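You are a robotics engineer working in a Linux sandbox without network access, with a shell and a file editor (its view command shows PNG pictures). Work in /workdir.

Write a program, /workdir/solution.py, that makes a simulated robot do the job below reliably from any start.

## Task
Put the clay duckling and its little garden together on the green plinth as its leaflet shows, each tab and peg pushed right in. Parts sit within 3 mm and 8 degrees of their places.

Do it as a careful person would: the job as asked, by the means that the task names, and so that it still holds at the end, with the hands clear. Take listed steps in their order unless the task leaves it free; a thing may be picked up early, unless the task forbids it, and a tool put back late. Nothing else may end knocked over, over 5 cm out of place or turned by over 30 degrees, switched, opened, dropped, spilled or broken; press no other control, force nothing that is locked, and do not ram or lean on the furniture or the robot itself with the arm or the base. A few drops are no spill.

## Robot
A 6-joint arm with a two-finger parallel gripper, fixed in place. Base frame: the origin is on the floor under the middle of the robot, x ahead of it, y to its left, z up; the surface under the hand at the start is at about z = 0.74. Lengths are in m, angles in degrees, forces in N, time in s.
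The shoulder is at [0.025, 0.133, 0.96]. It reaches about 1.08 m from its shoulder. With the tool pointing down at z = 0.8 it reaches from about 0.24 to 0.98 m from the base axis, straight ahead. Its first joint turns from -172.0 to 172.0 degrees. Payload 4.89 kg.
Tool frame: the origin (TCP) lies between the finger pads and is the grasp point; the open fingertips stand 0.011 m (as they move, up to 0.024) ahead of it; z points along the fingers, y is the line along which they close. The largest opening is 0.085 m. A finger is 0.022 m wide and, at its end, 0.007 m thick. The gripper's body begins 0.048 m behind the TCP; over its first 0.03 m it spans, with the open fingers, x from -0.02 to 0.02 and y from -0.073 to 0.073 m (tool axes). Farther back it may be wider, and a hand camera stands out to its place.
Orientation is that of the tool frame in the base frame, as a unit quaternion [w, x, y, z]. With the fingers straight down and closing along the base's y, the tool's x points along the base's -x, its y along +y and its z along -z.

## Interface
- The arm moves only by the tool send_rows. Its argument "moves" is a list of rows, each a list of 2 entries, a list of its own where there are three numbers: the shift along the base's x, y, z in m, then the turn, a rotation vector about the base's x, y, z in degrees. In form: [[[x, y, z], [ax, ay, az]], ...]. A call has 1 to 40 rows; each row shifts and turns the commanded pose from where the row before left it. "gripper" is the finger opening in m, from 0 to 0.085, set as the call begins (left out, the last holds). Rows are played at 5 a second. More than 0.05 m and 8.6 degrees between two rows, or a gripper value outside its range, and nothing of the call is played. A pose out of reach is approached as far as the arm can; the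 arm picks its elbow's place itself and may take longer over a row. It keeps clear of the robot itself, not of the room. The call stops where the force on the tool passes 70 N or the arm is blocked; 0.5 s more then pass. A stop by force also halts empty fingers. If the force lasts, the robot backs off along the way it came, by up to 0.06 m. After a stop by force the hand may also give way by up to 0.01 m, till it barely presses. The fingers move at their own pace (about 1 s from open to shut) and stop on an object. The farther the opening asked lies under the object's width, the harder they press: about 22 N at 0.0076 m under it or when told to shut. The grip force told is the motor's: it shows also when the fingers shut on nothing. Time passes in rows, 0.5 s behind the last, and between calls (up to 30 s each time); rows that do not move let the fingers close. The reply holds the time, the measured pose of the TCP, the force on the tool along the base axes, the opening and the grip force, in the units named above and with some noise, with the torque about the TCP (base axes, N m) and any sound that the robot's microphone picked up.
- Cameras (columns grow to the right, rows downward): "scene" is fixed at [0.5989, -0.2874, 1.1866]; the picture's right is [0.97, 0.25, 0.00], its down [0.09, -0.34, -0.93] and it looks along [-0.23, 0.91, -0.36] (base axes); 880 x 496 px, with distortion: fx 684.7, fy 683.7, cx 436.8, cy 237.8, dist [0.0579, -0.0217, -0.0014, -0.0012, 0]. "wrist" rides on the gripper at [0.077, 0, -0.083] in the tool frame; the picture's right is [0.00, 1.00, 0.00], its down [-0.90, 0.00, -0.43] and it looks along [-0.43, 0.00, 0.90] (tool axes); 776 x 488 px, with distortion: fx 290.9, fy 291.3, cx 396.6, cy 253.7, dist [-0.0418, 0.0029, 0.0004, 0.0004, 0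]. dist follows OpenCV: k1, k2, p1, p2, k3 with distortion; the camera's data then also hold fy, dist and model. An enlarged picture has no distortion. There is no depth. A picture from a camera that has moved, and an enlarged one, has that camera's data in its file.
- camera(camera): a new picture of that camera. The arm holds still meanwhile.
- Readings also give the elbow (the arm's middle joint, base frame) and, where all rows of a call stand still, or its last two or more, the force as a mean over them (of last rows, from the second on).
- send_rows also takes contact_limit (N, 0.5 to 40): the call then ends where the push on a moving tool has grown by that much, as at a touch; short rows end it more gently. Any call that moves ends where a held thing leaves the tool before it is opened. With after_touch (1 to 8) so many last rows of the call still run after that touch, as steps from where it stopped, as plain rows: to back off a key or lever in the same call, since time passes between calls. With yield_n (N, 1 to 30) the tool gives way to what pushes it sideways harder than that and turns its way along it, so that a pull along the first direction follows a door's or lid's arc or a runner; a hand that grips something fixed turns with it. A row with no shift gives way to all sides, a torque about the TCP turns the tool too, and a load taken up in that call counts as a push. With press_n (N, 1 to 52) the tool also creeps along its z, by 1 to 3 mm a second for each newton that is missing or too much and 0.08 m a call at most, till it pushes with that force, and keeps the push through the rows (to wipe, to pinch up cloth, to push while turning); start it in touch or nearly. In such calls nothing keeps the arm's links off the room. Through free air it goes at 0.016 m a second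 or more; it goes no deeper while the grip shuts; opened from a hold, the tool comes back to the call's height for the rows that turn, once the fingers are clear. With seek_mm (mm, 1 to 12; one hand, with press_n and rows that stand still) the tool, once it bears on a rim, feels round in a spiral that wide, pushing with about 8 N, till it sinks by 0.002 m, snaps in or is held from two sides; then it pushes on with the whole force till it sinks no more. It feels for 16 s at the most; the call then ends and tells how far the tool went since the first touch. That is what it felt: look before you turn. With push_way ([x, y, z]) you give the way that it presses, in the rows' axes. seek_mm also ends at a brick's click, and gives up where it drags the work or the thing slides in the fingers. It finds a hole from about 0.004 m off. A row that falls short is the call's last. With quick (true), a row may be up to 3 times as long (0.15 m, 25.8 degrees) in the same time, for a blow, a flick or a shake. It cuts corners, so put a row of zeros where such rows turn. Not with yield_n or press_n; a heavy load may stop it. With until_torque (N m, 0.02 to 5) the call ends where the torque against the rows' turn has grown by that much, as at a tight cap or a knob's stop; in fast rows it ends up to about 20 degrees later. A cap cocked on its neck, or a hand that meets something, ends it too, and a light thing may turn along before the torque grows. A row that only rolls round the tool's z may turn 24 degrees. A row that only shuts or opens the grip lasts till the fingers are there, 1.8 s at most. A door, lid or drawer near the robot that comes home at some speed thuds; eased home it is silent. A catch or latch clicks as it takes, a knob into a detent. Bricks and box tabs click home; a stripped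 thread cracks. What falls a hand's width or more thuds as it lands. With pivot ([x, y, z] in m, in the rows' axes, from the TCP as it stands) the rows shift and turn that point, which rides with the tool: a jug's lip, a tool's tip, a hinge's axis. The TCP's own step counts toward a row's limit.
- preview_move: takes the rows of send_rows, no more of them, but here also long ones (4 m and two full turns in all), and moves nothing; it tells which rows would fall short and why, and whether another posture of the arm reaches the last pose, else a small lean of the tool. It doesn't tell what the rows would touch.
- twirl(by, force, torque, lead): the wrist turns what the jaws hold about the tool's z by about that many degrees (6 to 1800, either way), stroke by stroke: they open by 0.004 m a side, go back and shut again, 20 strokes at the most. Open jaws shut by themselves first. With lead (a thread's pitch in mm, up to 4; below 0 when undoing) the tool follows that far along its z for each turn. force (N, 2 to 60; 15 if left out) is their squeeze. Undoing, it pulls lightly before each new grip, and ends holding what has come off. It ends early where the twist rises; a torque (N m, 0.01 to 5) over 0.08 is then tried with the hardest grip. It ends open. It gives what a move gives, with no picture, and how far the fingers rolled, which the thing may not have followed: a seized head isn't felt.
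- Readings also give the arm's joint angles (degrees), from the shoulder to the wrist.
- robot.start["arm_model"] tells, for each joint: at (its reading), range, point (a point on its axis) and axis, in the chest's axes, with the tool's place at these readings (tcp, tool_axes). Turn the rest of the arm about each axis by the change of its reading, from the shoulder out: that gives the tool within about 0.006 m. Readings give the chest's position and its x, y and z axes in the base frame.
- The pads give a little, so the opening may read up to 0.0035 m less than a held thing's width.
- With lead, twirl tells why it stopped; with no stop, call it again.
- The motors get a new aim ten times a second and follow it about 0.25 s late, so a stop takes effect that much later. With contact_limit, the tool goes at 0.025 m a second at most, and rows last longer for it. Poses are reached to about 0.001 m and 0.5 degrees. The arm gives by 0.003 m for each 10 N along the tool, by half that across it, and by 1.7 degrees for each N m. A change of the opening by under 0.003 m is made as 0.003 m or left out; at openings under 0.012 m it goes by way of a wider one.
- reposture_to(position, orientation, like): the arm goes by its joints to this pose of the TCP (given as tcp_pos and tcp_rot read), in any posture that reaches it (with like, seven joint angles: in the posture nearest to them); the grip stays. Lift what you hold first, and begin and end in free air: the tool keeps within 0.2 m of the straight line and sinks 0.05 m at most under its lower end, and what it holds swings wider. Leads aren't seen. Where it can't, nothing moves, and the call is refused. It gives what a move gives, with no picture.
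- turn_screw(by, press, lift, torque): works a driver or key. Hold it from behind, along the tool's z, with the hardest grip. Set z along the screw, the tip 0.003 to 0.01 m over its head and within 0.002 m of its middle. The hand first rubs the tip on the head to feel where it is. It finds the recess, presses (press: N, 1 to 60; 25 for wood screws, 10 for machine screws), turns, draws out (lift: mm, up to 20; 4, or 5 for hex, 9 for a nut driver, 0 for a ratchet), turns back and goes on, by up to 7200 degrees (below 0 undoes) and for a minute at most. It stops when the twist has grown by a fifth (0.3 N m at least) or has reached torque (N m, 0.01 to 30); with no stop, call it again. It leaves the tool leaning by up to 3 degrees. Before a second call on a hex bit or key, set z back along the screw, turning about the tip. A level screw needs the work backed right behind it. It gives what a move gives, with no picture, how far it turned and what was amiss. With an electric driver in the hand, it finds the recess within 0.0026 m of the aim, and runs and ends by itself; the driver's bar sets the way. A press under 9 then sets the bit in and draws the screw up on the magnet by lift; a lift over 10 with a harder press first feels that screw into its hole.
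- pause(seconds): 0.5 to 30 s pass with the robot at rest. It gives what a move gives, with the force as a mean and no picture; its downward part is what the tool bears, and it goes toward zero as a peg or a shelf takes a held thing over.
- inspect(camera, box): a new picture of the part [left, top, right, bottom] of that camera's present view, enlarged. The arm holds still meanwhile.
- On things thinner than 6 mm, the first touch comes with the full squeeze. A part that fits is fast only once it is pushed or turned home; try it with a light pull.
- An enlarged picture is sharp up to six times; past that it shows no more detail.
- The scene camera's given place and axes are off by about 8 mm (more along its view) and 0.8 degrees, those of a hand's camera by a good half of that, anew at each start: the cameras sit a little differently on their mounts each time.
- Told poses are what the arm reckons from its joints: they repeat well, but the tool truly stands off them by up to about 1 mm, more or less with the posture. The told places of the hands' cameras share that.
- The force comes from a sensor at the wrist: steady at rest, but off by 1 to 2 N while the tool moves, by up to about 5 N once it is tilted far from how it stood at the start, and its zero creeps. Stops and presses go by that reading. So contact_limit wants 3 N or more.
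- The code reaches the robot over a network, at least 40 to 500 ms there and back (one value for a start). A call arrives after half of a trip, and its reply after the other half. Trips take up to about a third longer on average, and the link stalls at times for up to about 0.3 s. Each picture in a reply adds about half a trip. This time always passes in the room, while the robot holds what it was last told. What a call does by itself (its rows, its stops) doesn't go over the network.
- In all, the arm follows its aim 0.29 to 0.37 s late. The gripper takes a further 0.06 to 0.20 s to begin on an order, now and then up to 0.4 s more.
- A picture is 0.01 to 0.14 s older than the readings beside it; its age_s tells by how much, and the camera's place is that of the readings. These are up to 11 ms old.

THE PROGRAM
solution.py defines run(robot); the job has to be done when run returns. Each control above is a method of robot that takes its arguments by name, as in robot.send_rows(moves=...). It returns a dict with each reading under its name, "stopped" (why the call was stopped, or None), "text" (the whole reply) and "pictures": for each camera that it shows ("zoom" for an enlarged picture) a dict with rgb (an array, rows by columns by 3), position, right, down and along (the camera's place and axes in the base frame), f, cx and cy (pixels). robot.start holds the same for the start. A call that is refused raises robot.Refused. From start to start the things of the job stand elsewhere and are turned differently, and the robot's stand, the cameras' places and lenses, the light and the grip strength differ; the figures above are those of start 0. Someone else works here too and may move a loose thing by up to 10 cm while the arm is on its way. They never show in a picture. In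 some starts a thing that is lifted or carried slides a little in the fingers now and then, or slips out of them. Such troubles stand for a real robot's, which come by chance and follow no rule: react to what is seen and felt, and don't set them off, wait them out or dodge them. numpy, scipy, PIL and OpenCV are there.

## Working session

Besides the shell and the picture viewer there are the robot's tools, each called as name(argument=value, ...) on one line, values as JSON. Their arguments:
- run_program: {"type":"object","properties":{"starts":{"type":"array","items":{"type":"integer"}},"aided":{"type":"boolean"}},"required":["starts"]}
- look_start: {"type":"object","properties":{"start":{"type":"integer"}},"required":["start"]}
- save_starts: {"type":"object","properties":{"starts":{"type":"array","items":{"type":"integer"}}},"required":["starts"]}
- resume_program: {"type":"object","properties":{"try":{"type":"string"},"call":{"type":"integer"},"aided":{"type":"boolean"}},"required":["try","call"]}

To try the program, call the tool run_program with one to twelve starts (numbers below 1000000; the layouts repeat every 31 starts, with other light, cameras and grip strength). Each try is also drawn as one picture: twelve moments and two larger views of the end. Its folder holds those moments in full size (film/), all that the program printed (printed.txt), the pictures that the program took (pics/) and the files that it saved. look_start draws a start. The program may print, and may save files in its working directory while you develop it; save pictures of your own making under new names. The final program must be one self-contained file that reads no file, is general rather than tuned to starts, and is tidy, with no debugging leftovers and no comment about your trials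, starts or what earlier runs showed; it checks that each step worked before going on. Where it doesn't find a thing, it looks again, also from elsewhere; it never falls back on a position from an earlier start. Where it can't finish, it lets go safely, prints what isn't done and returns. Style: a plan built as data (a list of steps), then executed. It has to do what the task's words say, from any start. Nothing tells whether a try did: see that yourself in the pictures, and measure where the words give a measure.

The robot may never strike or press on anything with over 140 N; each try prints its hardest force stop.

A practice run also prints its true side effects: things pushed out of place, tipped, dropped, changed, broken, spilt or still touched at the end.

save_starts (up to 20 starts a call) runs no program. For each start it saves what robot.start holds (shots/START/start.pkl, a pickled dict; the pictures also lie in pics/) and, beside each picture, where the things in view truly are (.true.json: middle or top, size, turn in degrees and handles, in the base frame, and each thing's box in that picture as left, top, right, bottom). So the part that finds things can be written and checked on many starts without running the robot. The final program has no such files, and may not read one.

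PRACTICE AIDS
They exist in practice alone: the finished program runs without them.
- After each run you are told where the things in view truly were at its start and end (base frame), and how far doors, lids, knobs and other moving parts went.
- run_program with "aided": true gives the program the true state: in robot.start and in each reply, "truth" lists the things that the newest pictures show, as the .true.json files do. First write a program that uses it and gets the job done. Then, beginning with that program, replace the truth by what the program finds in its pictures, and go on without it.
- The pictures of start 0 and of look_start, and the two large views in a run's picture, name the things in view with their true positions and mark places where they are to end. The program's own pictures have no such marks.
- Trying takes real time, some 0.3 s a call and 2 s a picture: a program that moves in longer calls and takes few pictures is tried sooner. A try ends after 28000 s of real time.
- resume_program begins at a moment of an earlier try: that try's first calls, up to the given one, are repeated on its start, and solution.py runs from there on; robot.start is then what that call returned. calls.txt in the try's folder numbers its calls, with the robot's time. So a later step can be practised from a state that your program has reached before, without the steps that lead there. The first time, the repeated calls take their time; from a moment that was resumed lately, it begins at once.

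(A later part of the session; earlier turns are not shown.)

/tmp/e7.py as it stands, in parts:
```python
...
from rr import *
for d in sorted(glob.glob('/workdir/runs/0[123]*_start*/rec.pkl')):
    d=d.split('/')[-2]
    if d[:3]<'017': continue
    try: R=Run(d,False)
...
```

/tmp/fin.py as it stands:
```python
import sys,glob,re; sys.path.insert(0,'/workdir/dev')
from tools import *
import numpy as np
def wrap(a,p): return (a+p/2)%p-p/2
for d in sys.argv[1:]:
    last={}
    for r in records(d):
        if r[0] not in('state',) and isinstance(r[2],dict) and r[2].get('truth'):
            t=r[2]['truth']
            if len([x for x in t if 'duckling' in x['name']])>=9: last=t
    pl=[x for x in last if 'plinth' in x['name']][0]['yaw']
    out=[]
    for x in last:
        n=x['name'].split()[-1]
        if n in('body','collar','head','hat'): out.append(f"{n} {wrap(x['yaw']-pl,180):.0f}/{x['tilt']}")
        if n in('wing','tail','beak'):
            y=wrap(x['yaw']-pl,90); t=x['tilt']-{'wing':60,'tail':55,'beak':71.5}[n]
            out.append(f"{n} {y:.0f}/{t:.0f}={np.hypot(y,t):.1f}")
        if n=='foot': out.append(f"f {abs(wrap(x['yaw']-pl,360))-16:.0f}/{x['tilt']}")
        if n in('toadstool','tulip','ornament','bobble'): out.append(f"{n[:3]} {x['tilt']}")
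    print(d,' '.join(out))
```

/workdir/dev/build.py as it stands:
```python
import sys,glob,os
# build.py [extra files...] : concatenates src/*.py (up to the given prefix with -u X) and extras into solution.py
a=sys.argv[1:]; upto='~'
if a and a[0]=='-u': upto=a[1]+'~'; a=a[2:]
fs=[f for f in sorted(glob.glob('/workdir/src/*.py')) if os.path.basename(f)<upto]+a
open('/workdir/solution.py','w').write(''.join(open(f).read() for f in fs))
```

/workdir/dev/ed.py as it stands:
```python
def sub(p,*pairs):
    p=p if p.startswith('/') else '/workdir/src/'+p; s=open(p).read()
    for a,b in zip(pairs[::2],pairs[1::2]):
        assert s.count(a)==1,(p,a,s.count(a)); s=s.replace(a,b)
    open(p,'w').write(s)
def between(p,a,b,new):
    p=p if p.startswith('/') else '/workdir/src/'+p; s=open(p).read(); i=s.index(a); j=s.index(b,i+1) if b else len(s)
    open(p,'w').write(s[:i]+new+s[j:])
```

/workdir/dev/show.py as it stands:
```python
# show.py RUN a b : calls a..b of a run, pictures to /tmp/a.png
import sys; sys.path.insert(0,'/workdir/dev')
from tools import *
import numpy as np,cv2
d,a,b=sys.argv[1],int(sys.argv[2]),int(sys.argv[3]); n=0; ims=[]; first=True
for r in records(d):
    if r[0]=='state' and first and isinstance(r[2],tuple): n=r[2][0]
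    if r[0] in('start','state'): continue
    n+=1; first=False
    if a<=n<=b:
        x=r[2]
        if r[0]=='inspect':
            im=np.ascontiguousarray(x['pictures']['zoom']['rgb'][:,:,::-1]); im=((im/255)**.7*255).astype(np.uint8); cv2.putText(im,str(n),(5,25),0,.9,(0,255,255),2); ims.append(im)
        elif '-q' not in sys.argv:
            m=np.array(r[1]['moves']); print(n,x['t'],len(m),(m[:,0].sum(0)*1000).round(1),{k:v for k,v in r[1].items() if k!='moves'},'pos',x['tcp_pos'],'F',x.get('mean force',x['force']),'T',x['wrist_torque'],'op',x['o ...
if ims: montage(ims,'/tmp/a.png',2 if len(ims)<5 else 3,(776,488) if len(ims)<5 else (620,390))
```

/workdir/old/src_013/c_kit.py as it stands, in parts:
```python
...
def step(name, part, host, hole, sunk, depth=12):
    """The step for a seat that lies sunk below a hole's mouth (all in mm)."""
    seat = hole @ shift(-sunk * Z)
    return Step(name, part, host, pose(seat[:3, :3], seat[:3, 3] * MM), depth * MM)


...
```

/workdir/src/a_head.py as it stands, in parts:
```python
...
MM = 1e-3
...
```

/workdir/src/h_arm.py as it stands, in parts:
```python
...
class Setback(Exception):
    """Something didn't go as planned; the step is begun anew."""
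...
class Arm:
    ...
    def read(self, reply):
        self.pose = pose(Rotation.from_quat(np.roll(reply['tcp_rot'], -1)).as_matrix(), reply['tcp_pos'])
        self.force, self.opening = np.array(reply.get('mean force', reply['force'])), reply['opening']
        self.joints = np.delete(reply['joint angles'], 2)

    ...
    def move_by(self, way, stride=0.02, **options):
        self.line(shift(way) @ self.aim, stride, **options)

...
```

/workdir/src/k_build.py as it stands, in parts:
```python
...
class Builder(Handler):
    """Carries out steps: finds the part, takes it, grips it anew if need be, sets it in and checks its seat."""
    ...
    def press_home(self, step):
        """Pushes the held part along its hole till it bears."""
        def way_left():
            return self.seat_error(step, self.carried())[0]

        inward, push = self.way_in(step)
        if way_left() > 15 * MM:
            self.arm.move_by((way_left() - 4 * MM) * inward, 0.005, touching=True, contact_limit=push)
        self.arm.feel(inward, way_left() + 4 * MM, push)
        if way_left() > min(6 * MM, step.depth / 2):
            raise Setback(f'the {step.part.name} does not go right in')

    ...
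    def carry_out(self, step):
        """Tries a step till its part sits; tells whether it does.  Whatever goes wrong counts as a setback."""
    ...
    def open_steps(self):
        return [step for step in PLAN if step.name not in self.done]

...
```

```bash
cd /workdir && sed -i "s/if d\[:3\]<'017'/if d[:3]<(sys.argv[1:] or ['017'])[0]/; s/0\[123\]\*_start/0*_start/" /tmp/e7.py && python3 /tmp/e7.py 033; python3 /tmp/fin.py $(ls runs | grep ^033); grep -n "" runs/033_start2182/log.txt | sed -n '/attempt right wing/,/attempt collar/p' | cut -c1-260 | head -120
```

```text
033_start2178 [(261, -1, (4, 10))] []
033_start2171 f 0/1 f 0/1 toa 0 tul 0 orn 0 body 0/0 wing 0/4=4.0 wing 0/4=4.0 tail 0/4=4.0 collar 0/0 head 0/0 beak 1/4=4.6 hat 1/0 bob 1
033_start2173 f 0/2 f 0/1 toa 0 tul 0 orn 0 body 0/0 wing 0/4=4.0 wing -2/4=4.5 tail 0/4=4.0 collar 1/0 head 0/0 beak 0/4=4.5 hat 0/0 bob 2
033_start2175 f 0/3 f 1/2 toa 0 tul 0 orn 0 body 0/0 wing 0/4=4.0 wing 0/4=4.0 tail 0/4=4.0 collar 0/0 head 0/0 beak 1/4=4.6 hat 0/0 bob 2
033_start2178 f 0/3 f -3/1 toa 0 tul 0 orn 0 body 2/0 wing -1/4=4.1 wing 4/4=5.7 tail 2/4=4.5 collar 0/0 head 0/0 beak -1/4=4.6 hat 0/0 bob 2
033_start2179 f 0/3 f 1/3 toa 0 tul 0 orn 0 body 0/0 wing 0/4=4.0 wing 0/4=4.0 tail 0/4=4.0 collar 0/0 head 0/0 beak 2/4=4.9 hat 1/0 bob 2
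033_start2182 f 1/2 f 1/3 toa 0 tul 0 orn 0 body 2/0 wing 1/4=4.1 wing 2/4=4.5 tail 2/4=4.5 collar 0/0 head 0/0 beak 0/4=4.5 hat 0/0 bob 2
033_start2183 f 0/1 f 0/3 toa 0 tul 0 orn 0 body 1/0 wing 1/4=4.1 wing -1/4=4.1 tail 1/4=4.1 collar 0/0 head 0/0 beak 0/4=4.5 hat 0/0 bob 1
033_start2184 f 0/3 f 2/3 toa 0 tul 0 orn 0 body -1/0 wing -1/4=4.1 wing -1/4=4.1 tail -1/4=4.1 collar -1/0 head 0/0 beak 0/4=4.5 hat 0/0 bob 2
033_start2189 f 0/3 f 0/3 toa 0 tul 0 orn 0 body 2/0 wing 2/4=4.5 wing 2/4=4.5 tail 2/4=4.5 collar 0/0 head 0/0 beak -1/4=4.6 hat 0/0 bob 1
033_start2191 f 0/3 f 0/1 toa 0 tul 0 orn 0 body -1/0 wing -1/4=4.1 wing -1/4=4.1 tail -1/4=4.1 collar -1/0 head -1/0 beak -1/4=4.6 hat 0/0 bob 2
033_start2194 f -1/3 f 1/1 toa 0 tul 0 orn 0 body 0/0 wing 1/4=4.1 wing 0/4=4.0 tail 0/4=4.0 collar 0/0 head 0/0 beak 0/4=4.5 hat 1/0 bob 2
033_start2196 f 0/3 f 0/3 toa 0 tul 0 orn 0 body 0/0 wing 0/4=4.0 wing -1/4=4.1 tail 0/4=4.0 collar 0/0 head 0/0 beak -1/4=4.6 hat 0/0 bob 2
174:#427 t839 == attempt right wing
175:#431 t848 find (4.4s) wing s0.76 t83.4 y-60.9 r15 [e[ 0.  -0.3  0.3] t83 y-61.0]
176:#431 t848 grasp_for (5.5s) wing cost 15.4/13.1 w21.8 lean 23>13 goal z0.791 t61 y[-0.97  0.26  0.  ]
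177:#436 t869 feel (0.0s) gone 0.3/2.5: 0.3:1.5/0.6
178:#438 t872 take (0.1s) opening 21.6
179:#440 t874 see_hold (0.2s) True wing s0.72 t83.5 y-60.7 r17 [e[-0.6 -0.9  1.3] t83 y-61.0] d[ 0.08 -0.19 -0.41] r[ 1.05 -0.03 -0.72]
180:#440 t874 as_held (0.0s) cost 0.2
181:#443 t880 follow (0.1s) True plinth s0.82 t0.1 y117.1 [e[-0.   0.1  0.3] t0 y117.0] d[ 0.17  0.44 -0.02] r[ 0.01 -0.    0.01]
182:#446 t883 follow (0.0s) True plinth s0.82 t0.1 y117.1 [e[-0.1  0.1  0.3] t0 y117.0] d[-0.07  0.   -0.01] r[0. 0. 0.]
183:#446 t883 see_hold (0.3s) True wing s0.62 t60.7 y-152.5 r1 [e[-0.6 -0.7  0.8] t61 y-153.0] d[-0.6  -0.58  0.73] r[ 0.33  0.24 -0.24]
184:#446 t883 compare (0.1s) wing s0.59 t60.7 y-152.5 r1 [e[-0.5 -0.8  0.6] t61 y-153.0] | body s0.65 t0.7 y117.2 [e[ 0.5 -0.8  0.8] t0 y117.0] err 35.2 1.2 0.6
185:#446 t883 as_held (0.0s) cost 0.1
186:#449 t886 follow (0.1s) True plinth s0.82 t0.1 y117.0 [e[-0.1 -0.   0.3] t0 y117.0] d[ 0.   -0.1  -0.05] r[ 0.    0.   -0.01]
187:#449 t886 see_hold (0.4s) True wing s0.68 t60.6 y-153.3 r-0 [e[ 0.4 -0.8  0.9] t60 y-153.0] d[-0.13 -0.24 -0.49] r[-0.06 -0.29  0.31]
188:#449 t886 compare (0.1s) wing s0.66 t60.6 y-153.4 r-0 [e[ 0.4 -0.9  0.9] t60 y-153.0] | body s0.66 t0.7 y117.2 [e[ 0.6 -0.9  0.7] t0 y117.0] err 19.2 0.4 0.5
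189:#449 t886 as_held (0.0s) cost 0.1
190:#458 t900 feel (0.0s) gone 8.7/9.5: 1.7:0.0/0.5 2.7:-0.3/0.4 4.2:-0.3/0.5 5.7:1.2/1.2 7.1:0.2/0.9 8.4:-0.0/0.3 8.5:3.1/2.6 8.7:3.3/0.8
191:#458 t900 feel (0.0s) gone 0.0/11.9: 
192:PRINT right wing: the wing does not go right in
193:#458 t900 == attempt right wing
194:#460 t902 see_hold (0.2s) True wing s0.54 t52.8 y-147.7 r5 [e[-3.   2.5  4.7] t55 y-148.0] d[5.94 0.03 1.48] r[ 6.29  7.96 -3.11]
195:#460 t902 as_held (0.1s) cost 15.0
196:PRINT right wing: the arm was stopped (stopped in row 3: the held thing left the tool)
197:#461 t906 == attempt right wing
198:#474 t930 survey (9.6s) plinth s0.82 t0.0 y121.5 [e[-0.4  0.1  0.3] t0 y121.0]; head s0.55 t0.8 y143.8 [e[ 0.4 -0.1  0.8] t0 y-34.0]; wing s0.68 t103.5 y-117.0 r5 [e[-0.2  0.4  1.9] t103 y63.0]; wing s0.60 t83.4 y-163.6 r18 [e[-0.4 -0.1  0.2] t83 y-164.0];
199:#478 t946 follow (0.0s) True plinth s0.82 t0.0 y121.4 [e[-0.3 -0.6  0.5] t0 y121.0] d[ 0.09 -0.66  0.13] r[ 0.   -0.   -0.07]
200:#478 t946 find (3.5s) wing s0.81 t83.1 y-164.1 r17 [e[ 0.  -0.8  0.6] t83 y-164.0]
201:#478 t946 grasp_for (7.1s) wing cost 26.9/12.2 w9.9 lean 8>28 goal z0.753 t102 y[ 0.97 -0.26 -0.  ]
202:#478 t946 stroke_for (11.6s) wing way[-48.3   12.94   0.  ] z[-0.07 -0.25 -0.97] y[ 0.97 -0.26  0.  ] at[-11.89 -70.97  28.6 ]
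203:#529 t1044 feel (0.1s) gone 43.1/42.9: -0.1:0.6/0.5 1.9:0.7/0.3 2.6:0.8/0.2 2.5:0.8/0.2 3.8:0.8/0.4 4.7:0.7/0.6 5.5:0.5/0.3 6.4:0.6/0.3 7.6:0.5/0.4 7.8:0.5/0.4 8.4:1.0/0.7 9.7:0.8/0.3 10.4:0.5/0.3 11.4:0.7/0.3 12.5:0.4/0.7 13.6:0.6/0.5 14.6:0.8/0.6 15.5:0.
204:#531 t1051 == attempt right wing
205:#535 t1059 follow (0.0s) True plinth s0.83 t0.0 y121.4 [e[-0.2 -0.7  0.3] t0 y121.0] d[ 0.15 -0.11 -0.14] r[ 0.   -0.    0.03]
206:#539 t1068 follow (0.0s) True plinth s0.80 t0.0 y121.3 [e[-0.3 -0.7  0.3] t0 y121.0] d[-0.17  0.03 -0.05] r[-0.   -0.   -0.07]
207:#539 t1068 follow (0.0s) True slotted block s0.92 t0.0 y135.0 d[-0.06 -0.65 -0.35] r[ 0.   -0.    0.04]
208:#539 t1068 find (6.8s) wing s0.63 t129.9 y-145.8 r3 [e[ 0.3 -0.4  0.4] t130 y-145.0]
209:#539 t1068 grasp_for (9.5s) wing cost 23.6/8.4 w22.8 lean 8>20 goal z0.756 t102 y[ 1.   -0.07 -0.01]
210:#539 t1068 stroke_for (5.3s) wing way[-43.3 -25.    0. ] z[ 0.19 -0.69 -0.69] y[ 0.18 -0.67  0.72] at[-51.52 -88.96  16.43]
211:#576 t1148 feel (0.1s) gone 33.8/39.1: 1.0:0.3/0.2 1.9:0.3/0.4 3.0:-0.0/0.2 4.0:0.4/0.3 5.1:0.3/0.1 6.0:0.3/0.3 7.1:0.3/0.3 8.1:0.2/0.5 9.4:-0.1/0.6 10.3:-0.1/0.6 11.3:-0.2/0.2 12.3:-0.3/0.5 13.8:-0.5/0.4 14.8:-0.1/0.1 15.9:-0.2/0.1 16.8:-0.3/0.5 18.0:0.2/
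212:#578 t1155 == attempt right wing
213:#582 t1162 follow (0.0s) True plinth s0.82 t0.0 y121.4 [e[-0.3 -0.6  0.3] t0 y121.0] d[0.04 0.03 0.  ] r[ 0.   -0.    0.05]
214:#582 t1162 follow (0.2s) True slotted block s0.76 t0.0 y134.6 d[-1.49  2.86  0.22] r[ 0.  -0.  -0.4]
215:#582 t1162 find (3.6s) wing s0.58 t125.8 y-154.9 r-4 [e[ 0.4 -0.6  1.4] t126 y-154.0]
216:#582 t1162 grasp_for (8.8s) wing cost 13.3/2.6 w22.5 lean 0>0 goal z0.768 t126 y[-0.99 -0.    0.11]
217:#587 t1188 take (0.1s) opening 22.9
218:#589 t1190 see_hold (0.2s) True wing s0.77 t124.5 y-154.5 r-5 [e[-0.1  0.1  1.8] t126 y-154.0] d[ 0.   -0.3   0.25] r[-0.77  1.07 -0.5 ]
219:#589 t1190 as_held (0.0s) cost 9.4
220:#594 t1210 feel (0.0s) gone 1.5/5.3: 0.0:1.0/0.8 1.2:0.5/0.7 1.5:2.7/0.8
221:#596 t1213 lay_down (4.4s) wing s0.77 t125.8 y52.3 r-4 [e[10.6 -2.4  9.9] t83 y55.0]
222:#596 t1213 == attempt right wing
223:#600 t1220 find (2.9s) wing s0.79 t83.0 y54.9 r17 [e[0.1 0.2 0.2] t83 y55.0]
224:#600 t1220 grasp_for (4.6s) wing cost 24.2/5.4 w43.7 lean 0>32 goal z0.753 t97 y[ 0.4  -0.01 -0.92]
225:#610 t1246 feel (0.0s) gone 3.2/4.4: 0.5:0.1/0.8 1.6:-0.2/0.3 2.4:0.1/0.3 2.3:0.2/0.3 3.2:0.5/0.3 3.2:2.4/0.5
226:#612 t1249 take (0.1s) opening 43.7
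227:#614 t1251 see_hold (0.2s) True wing s0.74 t83.0 y54.8 r18 [e[ 0.1 -0.7  0.5] t83 y55.0] d[ 0.    0.4  -0.17] r[-0.13 -0.37  0.05]
228:#614 t1251 as_held (0.0s) cost 13.9
229:#623 t1270 feel (0.0s) gone 3.8/5.1: 0.0:0.4/0.8 1.1:0.2/1.2 2.2:0.1/1.3 2.9:0.7/1.0 2.9:0.9/0.9 3.8:1.1/0.5 3.8:1.2/0.4
230:#625 t1273 lay_down (2.4s) wing s0.74 t96.9 y58.0 r-12 [e[4.5 1.7 3.3] t83 y61.0]
231:#625 t1273 == attempt right wing
232:#629 t1281 find (2.9s) wing s0.76 t83.0 y60.9 r17 [e[ 0.  -0.2  0.2] t83 y61.0]
233:#629 t1281 grasp_for (4.4s) wing cost 27.5/26.1 w21.8 lean 23>13 goal z0.791 t61 y[ 0.97 -0.26 -0.  ]
234:#634 t1299 feel (0.0s) gone 0.1/2.5: 0.1:2.4/0.8
235:PRINT right wing: the fingers missed the wing
236:#637 t1304 == attempt right wing
237:#642 t1315 find (2.5s) wing s0.76 t83.3 y54.6 r17 [e[-0.  -0.7  0.1] t83 y55.0]
238:#642 t1315 grasp_for (3.9s) wing cost 22.6/6.1 w9.9 lean 0>22 goal z0.756 t102 y[-0.95  0.3   0.  ]
239:#651 t1339 feel (0.0s) gone 0.0/2.5: 0.0:0.5/1.4 0.1:3.0/1.4 0.1:3.1/1.4 0.1:3.1/1.3 0.0:3.0/1.1
240:#653 t1342 take (0.1s) opening 9.7
241:#655 t1344 see_hold (0.2s) True wing s0.71 t83.6 y53.8 r15 [e[ 0.1 -0.2  0.6] t83 y54.0] d[ 0.94  0.38 -0.32] r[-2.25 -0.2   0.71]
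242:#655 t1344 as_held (0.0s) cost 14.4
243:#662 t1365 feel (0.0s) gone 2.8/5.6: 1.1:-0.3/0.3 1.9:-0.2/0.7 2.7:-0.2/0.7 2.7:-0.2/0.7 2.8:2.3/0.8
244:#664 t1368 lay_down (2.6s) wing s0.71 t101.9 y-156.8 r6 [e[ 0.9 -0.1  1.5] t102 y-156.0]
245:#664 t1368 == attempt right wing
246:#668 t1376 find (2.9s) wing s0.75 t101.5 y-155.7 r6 [e[-0.2 -0.3  0.9] t102 y-156.0]
247:#668 t1376 grasp_for (3.9s) wing cost 11.8/11.5 w22.6 lean 53>12 goal z0.791 t61 y[1. 0. 0.]
248:#674 t1397 feel (0.0s) gone 0.0/2.5: 0.0:1.8/1.3 0.0:3.3/0.3
249:#676 t1400 take (0.1s) opening 22.5
250:#678 t1402 see_hold (0.2s) True wing s0.60 t102.0 y-155.0 r6 [e[0.1 0.1 1. ] t101 y-155.0] d[0.28 0.62 0.08] r[ 0.59  0.7  -0.36]
251:#678 t1402 as_held (0.0s) cost 0.0
252:#681 t1406 follow (0.0s) True plinth s0.80 t0.0 y121.4 [e[-0.3 -1.   0.6] t0 y121.0] d[ 0.04 -0.37  0.27] r[ 0.  0. -0.]
253:#684 t1409 follow (0.0s) True plinth s0.81 t0.0 y121.4 [e[-0.1 -1.   0.6] t0 y121.0] d[0.17 0.07 0.  ] r[ 0.01  0.   -0.02]
254:#684 t1409 see_hold (0.2s) False wing s0.02 t30.7 y-149.0 r0 d[0. 0. 0.] r[-0.  0.  0.]
255:PRINT right wing: the wing has turned in the fingers
256:#684 t1409 == attempt right wing
257:PRINT right wing: the arm was stopped (stopped in row 1: the held thing left the tool)
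258:#685 t1410 == attempt right wing
259:#698 t1434 survey (21.1s) plinth s0.81 t0.0 y121.3 [e[ 0.1 -0.2  0.4] t0 y121.0]; head s0.49 t0.8 y-33.4 [e[0.5 0.1 1. ] t0 y-34.0]; wing s0.67 t83.0 y129.2 r-14 [e[ 0.5 -0.3  1.4] t82 y129.0]; wing s0.65 t102.7 y-117.1 r5 [e[0.3 0.4 2.3] t103 y63.0]; hat 
260:#702 t1461 follow (0.0s) True plinth s0.84 t0.0 y121.4 [e[-0.2 -0.7  0. ] t0 y121.0] d[-0.38 -0.53 -0.4 ] r[-0.    0.    0.05]
261:#702 t1461 follow (0.0s) True slotted block s0.88 t0.0 y134.5 d[-0.27 -0.65 -1.09] r[0.   0.   0.07]
262:#702 t1461 find (3.6s) wing s0.64 t82.5 y129.5 r-13 [e[ 0.2 -0.8  0.2] t82 y129.0]
263:#702 t1461 grasp_for (4.1s) wing cost 19.5/5.3 w45.8 lean 0>0 goal z0.743 t82 y[-0.03 -0.14  0.99]
264:#714 t1493 feel (0.0s) gone 3.6/4.4: 0.8:0.3/0.3 0.7:0.3/0.2 1.7:0.2/0.1 2.9:0.5/0.4 2.9:0.5/0.5 3.6:0.7/0.7 3.6:2.4/1.0 3.6:2.7/0.8
265:#716 t1496 take (0.1s) opening 45.6
266:#718 t1498 see_hold (0.2s) True wing s0.77 t82.0 y129.0 r-12 [e[-0.4 -0.7  0.5] t82 y130.0] d[-0.14 -1.1   0.12] r[-0.47  0.61 -0.2 ]
267:#718 t1498 as_held (0.0s) cost 14.0
268:#725 t1515 feel (0.0s) gone 2.5/5.4: 0.8:0.1/1.1 1.6:0.2/0.6 2.3:0.4/0.5 2.3:0.4/0.6 2.5:2.6/0.5
269:#727 t1518 lay_down (2.8s) wing s0.77 t82.3 y161.5 r-13 [e[ 0.4 -0.8  0.7] t82 y162.0]
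270:#727 t1518 == attempt right wing
271:#731 t1527 find (3.2s) wing s0.67 t81.6 y162.4 r-12 [e[-0.3 -0.7  0.2] t82 y162.0]
272:#731 t1527 grasp_for (3.0s) wing cost 10.2/9.9 w22.4 lean 60>39 goal z0.791 t61 y[ 0.99  0.13 -0.  ]
273:#740 t1550 feel (0.0s) gone 0.0/2.5: 0.0:3.1/1.3 0.0:3.1/1.3 0.0:3.8/1.7 0.0:3.8/1.8 0.0:4.0/0.4
274:#742 t1552 take (0.1s) opening 22.9
275:#744 t1555 see_hold (0.2s) True wing s0.69 t81.5 y161.7 r-11 [e[ 0.4 -0.1  0.4] t82 y162.0] d[0.23 0.46 0.38] r[-0.28 -0.2  -0.04]
276:#744 t1555 as_held (0.0s) cost 0.4
277:#747 t1559 follow (0.0s) True plinth s0.77 t0.0 y121.4 [e[-0.3 -0.5  0.3] t0 y121.0] d[-0.03  0.21  0.24] r[ 0.01 -0.    0.01]
278:#750 t1562 follow (0.0s) True plinth s0.78 t0.0 y121.4 [e[-0.1 -0.6  0.3] t0 y121.0] d[ 0.13 -0.13  0.03] r[ 0.01 -0.   -0.  ]
279:#750 t1562 see_hold (0.3s) True wing s0.73 t61.7 y-147.6 r2 [e[-0.2 -0.8  0.8] t61 y-148.0] d[-0.42  0.43 -0.53] r[-0.68  0.85 -1.53]
280:#750 t1562 compare (0.1s) wing s0.71 t61.7 y-147.4 r2 [e[-0.2 -0.8  0.8] t61 y-148.0] | body s0.56 t0.6 y123.6 [e[ 0.3 -0.2  0.7] t0 y124.0] err 36.5 2.1 2.4
281:#750 t1562 as_held (0.0s) cost 0.3
282:#753 t1565 follow (0.0s) True plinth s0.79 t0.0 y121.4 [e[-0.2 -0.6  0.5] t0 y121.0] d[-0.04  0.04  0.15] r[ 0.01 -0.   -0.  ]
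283:#753 t1565 see_hold (0.3s) True wing s0.73 t60.2 y-146.7 r-1 [e[ 0.1 -0.6  0.8] t60 y-147.0] d[-0.08  0.09 -0.05] r[ 0.51 -0.57  0.74]
284:#753 t1565 compare (0.1s) wing s0.71 t60.3 y-146.7 r-1 [e[ 0.1 -0.6  0.8] t60 y-147.0] | body s0.56 t0.6 y123.9 [e[ 0.5 -0.4  0.6] t0 y124.0] err 19.8 0.0 0.9
285:#753 t1565 as_held (0.0s) cost 0.3
286:#762 t1578 feel (0.0s) gone 9.7/9.5: 1.4:0.3/0.1 2.5:0.9/0.2 3.7:0.5/0.2 4.8:1.7/1.0 5.5:0.3/0.2 7.0:0.3/0.5 8.7:0.8/0.7 9.7:0.3/0.6
287:#768 t1587 feel (0.0s) gone 5.9/10.3: 1.0:0.5/0.5 2.2:1.4/1.6 3.4:0.8/0.7 4.7:0.9/0.8 5.6:1.0/0.4 5.9:3.4/0.6
288:#772 t1590 follow (0.0s) True plinth s0.79 t0.0 y121.4 [e[-0.2 -0.3  0.3] t0 y121.0] d[-0.02  0.27 -0.16] r[ 0.01 -0.    0.  ]
289:#772 t1590 compare (0.1s) wing s0.75 t64.0 y-146.1 r-0 [e[ 0.4 -0.2  1.1] t64 y-146.0] | body s0.57 t0.6 y123.4 [e[0.5 0.  0.7] t0 y123.0] err 0.4 0.5 3.4
290:#772 t1590 == attempt left wing
291:#776 t1601 follow (0.0s) True slotted block s0.96 t0.0 y134.5 d[-0.34 -0.28  0.3 ] r[ 0.    0.   -0.02]
292:#776 t1601 follow (0.0s) True drilled block s0.84 t0.0 y134.9 d[-0.63 -0.7  -0.54] r[ 0.01 -0.    0.05]
293:#776 t1601 find (3.8s) wing s0.77 t102.7 y-116.9 r4 [e[-0.1 -0.1  1.7] t103 y63.0]
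```

View /workdir/runs/033_start2182/film.png

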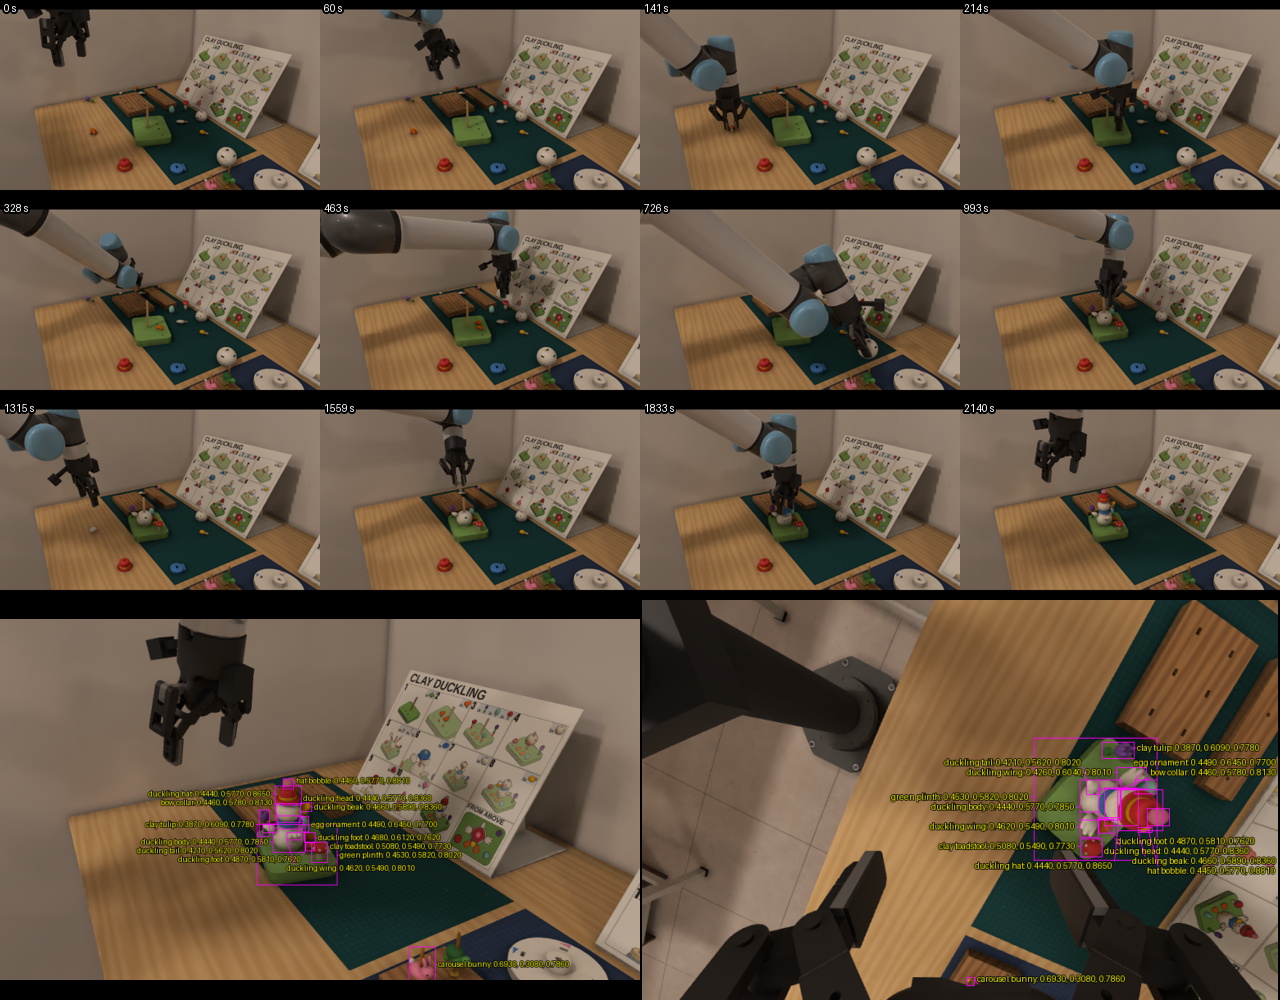

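```bash
cd /workdir && cat /tmp/c.py; python3 /tmp/c.py 033_start2182 448 463; python3 dev/show.py 033_start2182 448 462
```

```text
import sys; sys.path.insert(0,'/workdir/dev')
from rr import *
R=Run(sys.argv[1],False)
for n in range(int(sys.argv[2]),int(sys.argv[3])+1):
    name,k,r=R.calls[n]
    if name!='send_rows': print(n,name); continue
    m=np.array(k['moves']); print(n,len(m),m.sum(0)[0]*1000,m.sum(0)[1],{a:b for a,b in k.items() if a!='moves'},'pos',np.array(r['tcp_pos'])*1000,'F',r['force'],'T',r['wrist_torque'],'op',r['opening'],r['finger_force'],r['stopped'], r.get('sound'))
    if r['stopped']: print(r['text'])
448 inspect
449 inspect
450 3 [ 1.42 -2.31 -1.89] [0.12 0.1  0.47] {'contact_limit': 4} pos [438.1 594.5 831.6] F [0.2, 0.0, -0.2] T [0.01, 0.03, 0.03] op 0.0216 31.3 None None
451 3 [ 0.56 -1.09 -0.69] [0. 0. 0.] {} pos [438.3 592.9 830.8] F [0.6, 0.1, -0.2] T [-0.01, 0.11, 0.03] op 0.0216 31.0 None None
452 3 [ 0.61 -1.07 -0.67] [0. 0. 0.] {} pos [438.7 591.9 830.7] F [0.2, 0.0, -0.3] T [0.01, 0.05, 0.03] op 0.0216 31.1 None None
453 3 [ 0.63 -1.16 -0.71] [0. 0. 0.] {} pos [439.9 591.1 829.8] F [0.1, 0.2, -0.7] T [0.0, 0.01, 0.02] op 0.0216 31.1 None None
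454 3 [ 0.59 -1.13 -0.78] [0. 0. 0.] {} pos [440.3 589.6 829.5] F [-0.4, 0.6, 1.9] T [0.01, -0.04, 0.01] op 0.0216 31.5 None None
455 3 [ 0.42 -0.89 -0.38] [0. 0. 0.] {} pos [440.6 588.5 828.6] F [0.2, 0.2, 0.8] T [-0.03, 0.01, 0.01] op 0.0216 31.2 None None
456 3 [ 0.56 -1.08 -0.56] [0. 0. 0.] {} pos [441.  587.2 828.4] F [-0.4, -1.0, 2.2] T [0.03, 0.0, -0.07] op 0.0199 27.0 None None
457 3 [ 0.41 -0.89 -0.54] [0. 0. 0.] {} pos [441.1 587.1 828.4] F [-3.0, 1.1, 2.5] T [0.09, 0.04, -0.12] op 0.0199 26.6 None None
458 3 [-0.   -0.57 -0.09] [0. 0. 0.] {} pos [441.1 586.9 828.3] F [-1.1, 2.5, 2.1] T [0.09, 0.02, -0.06] op 0.0199 26.9 None None
459 8 [-11.96  23.2   13.25] [-0.42  0.31 -0.12] {} pos [429.9 609.6 840.1] F [1.3, -1.5, -8.2] T [0.13, 0.05, -0.05] op 0.0195 25.3 None None
460 inspect
461 38 [-143.85 -102.44  -43.85] [ 74.89  20.76 175.46] {} pos [426.6 605.9 885.4] F [-0.1, 0.8, -0.3] T [-0.09, -0.02, 0.01] op 0.0111 0.1 stopped in row 3: the held thing left the tool; the commanded pose is now the measured one None
t: 906.2
tcp_pos: [0.4266, 0.6059, 0.8854]
tcp_rot: [0.061, 0.544, 0.831, 0.098]
force: [-0.1, 0.8, -0.3]
wrist_torque: [-0.09, -0.02, 0.01]
opening: 0.0111
finger_force: 0.1
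joint angles: [49.8, 32.2, 0.0, 91.9, 136.2, 95.5, 115.7]
elbow: [0.2011, 0.1779, 1.3199]
joints allow a turn about the tool's z of: [60.0, -290.0]
chest position: [-0.0002, 0.0002, 0.9601]
chest axes: [[1.0, 0.0, 0.0], [0.0, 1.0, 0.0], [0.0, 0.0, 1.0]]
stopped in row 3: the held thing left the tool; the commanded pose is now the measured one
462 3 [0. 0. 0.] [0. 0. 0.] {} pos [426.6 605.8 885.3] F [-0.6, 0.8, -0.3] T [-0.09, -0.08, 0.0] op 0.0111 0.0 None None
463 14 [ 123.36 -298.53  114.91] [ 14.56  14.02 -45.77] {'gripper': 0.085} pos [550.2 307.7 999.9] F [0.2, 0.9, -0.3] T [-0.12, 0.05, -0.01] op 0.0853 0.1 None None
450 888.3 3 [ 1.4 -2.3 -1.9] {'contact_limit': 4} pos [0.4381, 0.5945, 0.8316] F [0.09, 0.18, -0.2] T [0.01, 0.03, 0.03] op 0.0216 31.3  
451 889.7 3 [ 0.6 -1.1 -0.7] {} pos [0.4383, 0.5929, 0.8308] F [0.56, 0.35, -0.03] T [-0.01, 0.11, 0.03] op 0.0216 31.0  
452 891.1 3 [ 0.6 -1.1 -0.7] {} pos [0.4387, 0.5919, 0.8307] F [0.54, -0.05, -0.18] T [0.01, 0.05, 0.03] op 0.0216 31.1  
453 892.5 3 [ 0.6 -1.2 -0.7] {} pos [0.4399, 0.5911, 0.8298] F [0.14, 0.22, -0.76] T [0.0, 0.01, 0.02] op 0.0216 31.1  
454 893.9 3 [ 0.6 -1.1 -0.8] {} pos [0.4403, 0.5896, 0.8295] F [-0.37, 0.48, 1.46] T [0.01, -0.04, 0.01] op 0.0216 31.5  
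455 895.3 3 [ 0.4 -0.9 -0.4] {} pos [0.4406, 0.5885, 0.8286] F [0.21, -0.02, 0.72] T [-0.03, 0.01, 0.01] op 0.0216 31.2  
456 896.8 3 [ 0.6 -1.1 -0.6] {} pos [0.441, 0.5872, 0.8284] F [-0.18, -0.02, -0.13] T [0.03, 0.0, -0.07] op 0.0199 27.0  
457 898.2 3 [ 0.4 -0.9 -0.5] {} pos [0.4411, 0.5871, 0.8284] F [-2.76, 0.94, 2.56] T [0.09, 0.04, -0.12] op 0.0199 26.6  
458 899.6 3 [-0.  -0.6 -0.1] {} pos [0.4411, 0.5869, 0.8283] F [-1.31, 2.32, 2.11] T [0.09, 0.02, -0.06] op 0.0199 26.9  
459 902.0 8 [-12.   23.2  13.2] {} pos [0.4299, 0.6096, 0.8401] F [1.2, -1.44, -8.34] T [0.13, 0.05, -0.05] op 0.0195 25.3  
461 906.2 38 [-143.8 -102.4  -43.8] {} pos [0.4266, 0.6059, 0.8854] F [-0.1, 0.8, -0.3] T [-0.09, -0.02, 0.01] op 0.0111 0.1 stopped in row 3: the held thing left the tool; the commanded pose is now the measured one 
462 907.6 3 [0. 0. 0.] {} pos [0.4266, 0.6058, 0.8853] F [-0.33, 0.89, -0.26] T [-0.09, -0.08, 0.0] op 0.0111 0.0  
```

```bash
cd /workdir && for d in runs/01[5-9]_* runs/02*_start* runs/03*; do [ -f $d/log.txt ] && grep -H "PRINT" $d/log.txt | sed 's/runs\///; s/\/log.txt:PRINT//' ; [ -f $d/log.txt ] || grep -H "" $d/printed.txt | sed 's/runs\///; s/\/printed.txt://'; done > /tmp/allp.txt; grep -E "go right in|not go in|sit right|come loose" /tmp/allp.txt; sed -E 's/^[0-9]+_start[0-9]+ ?//; s/row [0-9]+/row N/; s/^[a-z ]+: //' /tmp/allp.txt | sort | uniq -c | sort -rn | head -50; cut -d' ' -f1 /tmp/allp.txt | grep -oE '^[0-9]+_start[0-9]+' | sort -u | wc -l
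```

```text
016_start0 body: the body does not go right in
016_start8 right wing: the wing does not sit right
018_start0 body: the body does not go right in
019_start42 beak: the beak does not go in
019_start44 toadstool: the toadstool does not sit right
030_start1073 toadstool: the toadstool does not sit right
033_start2182 right wing: the wing does not go right in
    102 the fingers missed the wing
     82 no wing is to be seen
     73 The duckling and its garden are built.
     69 the wing cannot be gripped
     55 the foot cannot be gripped
     49 the arm was stopped (stopped in row N: the held thing left the tool)
     35 the fingers missed the foot
     26 the wing has turned in the fingers
     17 there is no free path
     12 the tulip cannot be gripped
      8 no foot is to be seen
      7 the foot has turned in the fingers
      5 the wing cannot be set in as it is held
      5 the fingers missed the toadstool
      5 the fingers met something beside the beak
      5 the bobble cannot be set in as it is held
      5 Not done: left wing, collar, head, beak, hat, bobble.
      4 the tail has turned in the fingers
      4 the plinth is not where it was
      4 the fingers missed the beak
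      4 no egg is to be seen
      4 Not done: left foot, right foot, toadstool, tulip, egg, body, tail, right wing, left wing, collar, head, beak, hat, bobble.
      3 the fingers missed the egg
      3 the collar is not where it was
      3 no toadstool is to be seen
      3 no body is to be seen
      3 Not done: right foot, toadstool, tulip, egg, body, tail, right wing, left wing, collar, head, beak, hat, bobble.
      2 the tulip has turned in the fingers
      2 the toadstool does not sit right
      2 the plinth is not to be seen
      2 the hat is not where it was
      2 the egg is not where it was
      2 the body is not where it was
      2 the body does not go right in
      2 the bobble is not where it was
      2 the arm was stopped (stopped in row N: the force on the tool passed its limit at 70 N (the readings are from after the stop))
      2 the arm was stopped (stopped in row N: the arm was blocked)
      2 no collar is to be seen
      2 no bobble is to be seen
      2 REF [ 0.1  -0.59  1.17] it found no way there; nothing moved
      2 Not done: tulip, egg, body, tail, right wing, left wing, collar, head, beak, hat, bobble.
      1 wrist_torque: [0.09, 0.07, -0.01]
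      1 wrist_torque: [0.02, -0.03, 0.0]
      1 the wing is not where it was
      1 the wing does not sit right
      1 the wing does not go right in
      1 the toadstool is not where it was
      1 the head is not where it was
      1 the hat cannot be set in as it is held
      1 the fingers missed the tulip
95
```

```bash
cd /workdir && python3 - <<'EOF'
exec(open('/workdir/dev/ed.py').read())
sub('k_build.py','''        """Pushes the held part along its hole till it bears."""''','''        """Pushes the held part along its hole till it bears; if it sticks fast on the way, it is left there."""''',
'''            raise Setback(f'the {step.part.name} does not go right in')''','''            self.arm.move_by(-4 * MM * inward, touching=True)
            if np.linalg.norm(self.arm.force - self.arm.tare) < 4:
                raise Setback(f'the {step.part.name} does not go right in')''')
EOF
echo "resume=('033_start2182',427)" > dev/cfg.py
cat >> dev/cfg.py <<'EOF'
patch='''
_b0=Builder.build
def _b1(w): return all(w.carry_out(s) for s in w.open_steps()[:1]) and False
Builder.build=_b1
'''
EOF
python3 dev/build.py dev/harness.py dev/main.py; for s in 2171 2175 2191; do echo == $s; grep -E "PRINT|grasp_for|stroke_for|find |== attempt" runs/033_start$s/log.txt | sed -n '/attempt right wing/,$p' | grep -vE "collar|head|hat|bobble" | cut -c1-200; done
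```

```text
== 2171
#329 t611 == attempt right wing
#333 t619 find (3.5s) wing s0.69 t83.1 y-100.4 r18 [e[ 0.5 -0.1 -0.1] t83 y-100.0]
#333 t619 grasp_for (4.3s) wing cost 16.7/4.8 w43.5 lean 0>23 goal z0.761 t102 y[-0.43  0.03  0.9 ]
#362 t681 == attempt right wing
#366 t688 find (3.1s) wing s0.71 t83.2 y-1.3 r17 [e[ 0.7 -0.4 -0.2] t83 y-1.0]
#366 t688 grasp_for (3.9s) wing cost 20.9/6.4 w22.3 lean 3>21 goal z0.756 t102 y[ 0.97 -0.26  0.  ]
#391 t737 == attempt right wing
#395 t744 find (3.4s) wing s0.72 t82.5 y-4.9 r17 [e[ 1.1 -0.1 -0.3] t83 y-5.0]
#395 t744 grasp_for (4.1s) wing cost 25.5/8.3 w10.0 lean 0>23 goal z0.756 t102 y[-0.95  0.3  -0.  ]
#417 t799 == attempt right wing
#421 t805 find (3.9s) wing s0.67 t101.7 y68.3 r6 [e[0.2 0.6 0.7] t102 y68.0]
#421 t805 grasp_for (0.3s) wing cost 5.3/4.7 w22.5 lean 60>18 goal z0.790 t59 y[ 0.99 -0.09  0.03]
#459 t867 == attempt left wing
#463 t876 find (3.6s) wing s0.78 t83.3 y-144.0 r17 [e[ 0.8 -0.2 -0.1] t83 y-144.0]
#463 t876 grasp_for (3.8s) wing cost 20.4/8.8 w43.3 lean 15>36 goal z0.761 t102 y[-0.46  0.03  0.89]
#463 t876 stroke_for (7.8s) wing way[-43.3 -25.    0. ] z[ 0.44  0.12 -0.89] y[0.86 0.23 0.45] at[-288.3  -153.27    6.32]
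#489 t932 == attempt left wing
PRINT left wing: no wing is to be seen
#493 t939 == attempt left wing
#509 t996 find (3.0s) wing s0.77 t83.4 y-137.1 r17 [e[ 1.  -0.1 -0.5] t83 y-137.0]
#509 t996 grasp_for (3.7s) wing cost 16.5/5.0 w43.3 lean 0>22 goal z0.761 t102 y[-0.45  0.03  0.89]
#537 t1056 == attempt left wing
#541 t1064 find (3.3s) wing s0.72 t82.7 y-4.5 r-14 [e[ 0.9 -0.3  0.2] t82 y-4.0]
#541 t1064 grasp_for (2.6s) wing cost 10.7/10.3 w22.4 lean 60>38 goal z0.790 t61 y[0.99 0.13 0.  ]
#663 t1259 == attempt beak
#667 t1270 find (2.7s) beak s0.64 t78.1 y88.2 [e[ 0.4  0.2 -0.1] t77 y89.0]
#667 t1270 grasp_for (0.3s) beak cost 3.0/2.8 w19.0 lean 15>21 goal z0.832 t72 y[-1.    0.04  0.04]
PRINT beak: the fingers met something beside the beak
#670 t1280 == attempt beak
#675 t1288 find (1.1s) beak s0.70 t78.0 y88.5 [e[ 0.3  0.  -0.2] t77 y89.0]
#675 t1288 grasp_for (3.7s) beak cost 6.0/5.8 w19.0 lean 15>21 goal z0.832 t72 y[-1.    0.05  0.04]
PRINT beak: the fingers met something beside the beak
#678 t1298 == attempt beak
#683 t1306 find (1.0s) beak s0.68 t77.6 y88.5 [e[ 0.1  0.  -0.2] t77 y89.0]
#683 t1306 grasp_for (3.7s) beak cost 9.1/8.9 w19.0 lean 15>21 goal z0.832 t72 y[-1.    0.05  0.04]
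PRINT beak: the fingers met something beside the beak
#686 t1317 == attempt beak
#691 t1326 find (1.1s) beak s0.65 t77.9 y88.3 [e[ 0.3  0.1 -0.1] t77 y89.0]
#691 t1326 grasp_for (4.6s) beak cost 11.5/10.3 w19.2 lean 15>20 goal z0.832 t72 y[ 0.96  0.01 -0.29]
#691 t1326 stroke_for (2.4s) beak way[-48.3   12.94   0.  ] z[ 0.18 -0.18 -0.97] y[0.71 0.71 0.  ] at[-208.18  194.23    5.56]
#716 t1377 == attempt beak
#724 t1392 find (2.5s) beak s0.73 t77.7 y56.8 [e[-0.  -0.3  0. ] t77 y57.0]
#724 t1392 grasp_for (4.7s) beak cost 8.1/7.7 w19.2 lean 0>7 goal z0.832 t72 y[ 0.95  0.02 -0.32]
#840 t1591 == attempt review
#848 t1611 == attempt end
PRINT The duckling and its garden are built.
== 2175
#351 t755 == attempt right wing
#355 t767 find (3.6s) wing s0.68 t101.5 y37.0 r5 [e[-0.6 -0.3  1.1] t102 y37.0]
#355 t767 grasp_for (3.1s) wing cost 5.8/5.0 w22.5 lean 38>6 goal z0.791 t59 y[-1.    0.09 -0.01]
#394 t836 == attempt left wing
#398 t848 find (3.7s) wing s0.76 t97.2 y118.5 r-10 [e[ 0.  -0.   0.5] t97 y118.0]
#398 t848 grasp_for (4.3s) wing cost 26.4/14.3 w44.4 lean 45>62 goal z0.756 t102 y[0.28 0.17 0.94]
#398 t848 stroke_for (5.0s) wing way[ 35.36 -35.36   0.  ] z[-0.56  0.56 -0.6 ] y[-0.43  0.43  0.8 ] at[-325.36 -186.59    7.08]
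#416 t897 == attempt left wing
#420 t906 find (3.1s) wing s0.68 t102.4 y119.4 r5 [e[-0.  -0.6  1.1] t102 y119.0]
#420 t906 grasp_for (4.4s) wing cost 17.6/9.1 w44.5 lean 22>22 goal z0.756 t102 y[-0.27 -0.18 -0.95]
#420 t906 stroke_for (5.1s) wing way[ 35.36 -35.36   0.  ] z[-0.51  0.51 -0.69] y[-0.49  0.49  0.72] at[-313.   -186.31    7.7 ]
#445 t968 == attempt left wing
#453 t987 find (5.8s) wing s0.74 t83.0 y110.1 r18 [e[-0.5  0.2  0.5] t83 y110.0]
#453 t987 grasp_for (3.8s) wing cost 17.7/5.2 w22.3 lean 3>21 goal z0.761 t102 y[ 0.97 -0.26  0.  ]
#473 t1037 == attempt left wing
#477 t1044 find (3.0s) wing s0.74 t83.2 y34.8 r17 [e[-0.9 -0.  -0. ] t83 y35.0]
#477 t1044 grasp_for (4.3s) wing cost 22.1/21.5 w21.8 lean 23>13 goal z0.790 t61 y[ 0.97 -0.26  0.  ]
PRINT left wing: the fingers missed the wing
#485 t1068 == attempt left wing
#490 t1079 find (2.6s) wing s0.68 t84.5 y31.8 r-16 [e[-0.7 -0.2  0.3] t86 y-147.0]
#490 t1079 grasp_for (4.3s) wing cost 15.9/14.1 w21.8 lean 23>13 goal z0.790 t61 y[-0.97 -0.26  0.  ]
PRINT left wing: the fingers missed the wing
#501 t1110 == attempt left wing
#506 t1121 find (3.0s) wing s0.66 t84.4 y33.5 r-15 [e[-1.1  0.3  0.3] t86 y-146.0]
#506 t1121 grasp_for (5.0s) wing cost 18.0/17.6 w21.7 lean 60>40 goal z0.790 t61 y[0.96 0.26 0.09]
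#630 t1355 == attempt beak
#634 t1365 find (1.3s) beak s0.80 t77.4 y39.2 [e[-0.4  0.4  0.8] t77 y39.0]
#634 t1365 grasp_for (4.6s) beak cost 9.3/4.8 w18.9 lean 7>8 goal z0.745 t77 y[-0.58  0.21 -0.78]
PRINT beak: the fingers met something beside the beak
#637 t1379 == attempt beak
#642 t1390 find (1.3s) beak s0.79 t77.8 y39.4 [e[-0.6  0.4  0.6] t77 y39.0]
#642 t1390 grasp_for (5.3s) beak cost 9.1/5.0 w30.8 lean 0>0 goal z0.742 t78 y[ 0.16  0.2  -0.97]
#663 t1444 == attempt beak
#667 t1451 find (1.2s) beak s0.70 t77.0 y-77.6 [e[-0.3  0.2  0.6] t77 y-77.0]
#667 t1451 grasp_for (1.3s) beak cost 2.0/2.0 w18.9 lean 0>6 goal z0.832 t72 y[-1.    0.05  0.06]
#779 t1667 == attempt review
#787 t1688 == attempt end
PRINT The duckling and its garden are built.
== 2191
#396 t781 == attempt right wing
#400 t790 find (3.7s) wing s0.85 t83.2 y-98.7 r17 [e[ 0.5 -0.3  0.4] t83 y-99.0]
#400 t790 grasp_for (4.6s) wing cost 16.4/7.0 w9.9 lean 2>21 goal z0.756 t102 y[-0.97  0.26  0.  ]
#422 t841 == attempt right wing
#426 t848 find (3.7s) wing s0.75 t102.1 y8.8 r6 [e[ 0.1 -0.7  1. ] t102 y9.0]
#426 t848 grasp_for (0.3s) wing cost 5.3/4.6 w22.5 lean 60>17 goal z0.791 t59 y[ 0.99 -0.09  0.04]
#464 t910 == attempt left wing
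#468 t919 find (3.0s) wing s0.66 t96.9 y107.9 r-11 [e[-0.  -0.7  0.4] t97 y108.0]
#468 t919 grasp_for (3.3s) wing cost 23.1/11.9 w44.8 lean 30>30 goal z0.753 t97 y[ 0.3  -0.06 -0.95]
#468 t919 stroke_for (4.4s) wing way[ 25.  -43.3   0. ] z[ 0.    0.63 -0.78] y[0.   0.78 0.63] at[-324.12 -123.45    6.68]
#489 t967 == attempt left wing
#493 t975 find (2.8s) wing s0.64 t102.0 y111.0 r6 [e[-0.1 -0.5  0.6] t102 y111.0]
#493 t975 grasp_for (3.2s) wing cost 19.5/11.4 w43.1 lean 30>30 goal z0.756 t102 y[ 0.36 -0.23 -0.91]
#493 t975 stroke_for (4.6s) wing way[ 35.36 -35.36   0.  ] z[ 0.    0.63 -0.78] y[-0.   -0.78 -0.63] at[-322.32 -121.58    6.91]
#521 t1040 == attempt left wing
#529 t1060 find (6.1s) wing s0.85 t83.5 y156.1 r17 [e[-0.1 -0.4  0.4] t83 y156.0]
#529 t1060 grasp_for (3.4s) wing cost 17.8/8.4 w22.3 lean 8>14 goal z0.756 t102 y[ 0.97 -0.26  0.  ]
PRINT left wing: the fingers missed the wing
#539 t1089 == attempt left wing
#544 t1101 find (3.0s) wing s0.74 t82.3 y160.2 r-12 [e[-0.1 -0.6  0.3] t82 y161.0]
#544 t1101 grasp_for (2.8s) wing cost 18.6/7.2 w22.1 lean 22>22 goal z0.746 t82 y[0.98 0.2  0.07]
#544 t1101 stroke_for (3.8s) wing way[-43.3 -25.    0. ] z[ 0.14  0.53 -0.84] y[-0.97  0.26  0.  ] at[-297.25  -90.52    5.62]
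#572 t1160 == attempt left wing
#580 t1181 find (6.3s) wing s0.79 t82.0 y161.1 r-10 [e[-0.3 -0.9  0.2] t82 y161.0]
#580 t1181 grasp_for (3.4s) wing cost 14.4/4.8 w22.2 lean 15>15 goal z0.746 t82 y[0.98 0.17 0.09]
#598 t1225 == attempt left wing
#602 t1232 find (3.0s) wing s0.72 t82.1 y114.1 r-11 [e[-0.6 -0.8  0.3] t82 y114.0]
#602 t1232 grasp_for (0.2s) wing cost 7.2/6.8 w22.4 lean 60>39 goal z0.790 t61 y[ 0.99  0.13 -0.  ]
#721 t1429 == attempt beak
#725 t1438 find (1.3s) beak s0.82 t77.1 y-107.2 [e[-0.6 -0.8  0.6] t77 y-107.0]
#725 t1438 grasp_for (1.4s) beak cost 1.8/0.9 w19.0 lean 0>7 goal z0.833 t71 y[-1.    0.05  0.05]
#842 t1646 == attempt review
#850 t1665 == attempt end
PRINT The duckling and its garden are built.
```

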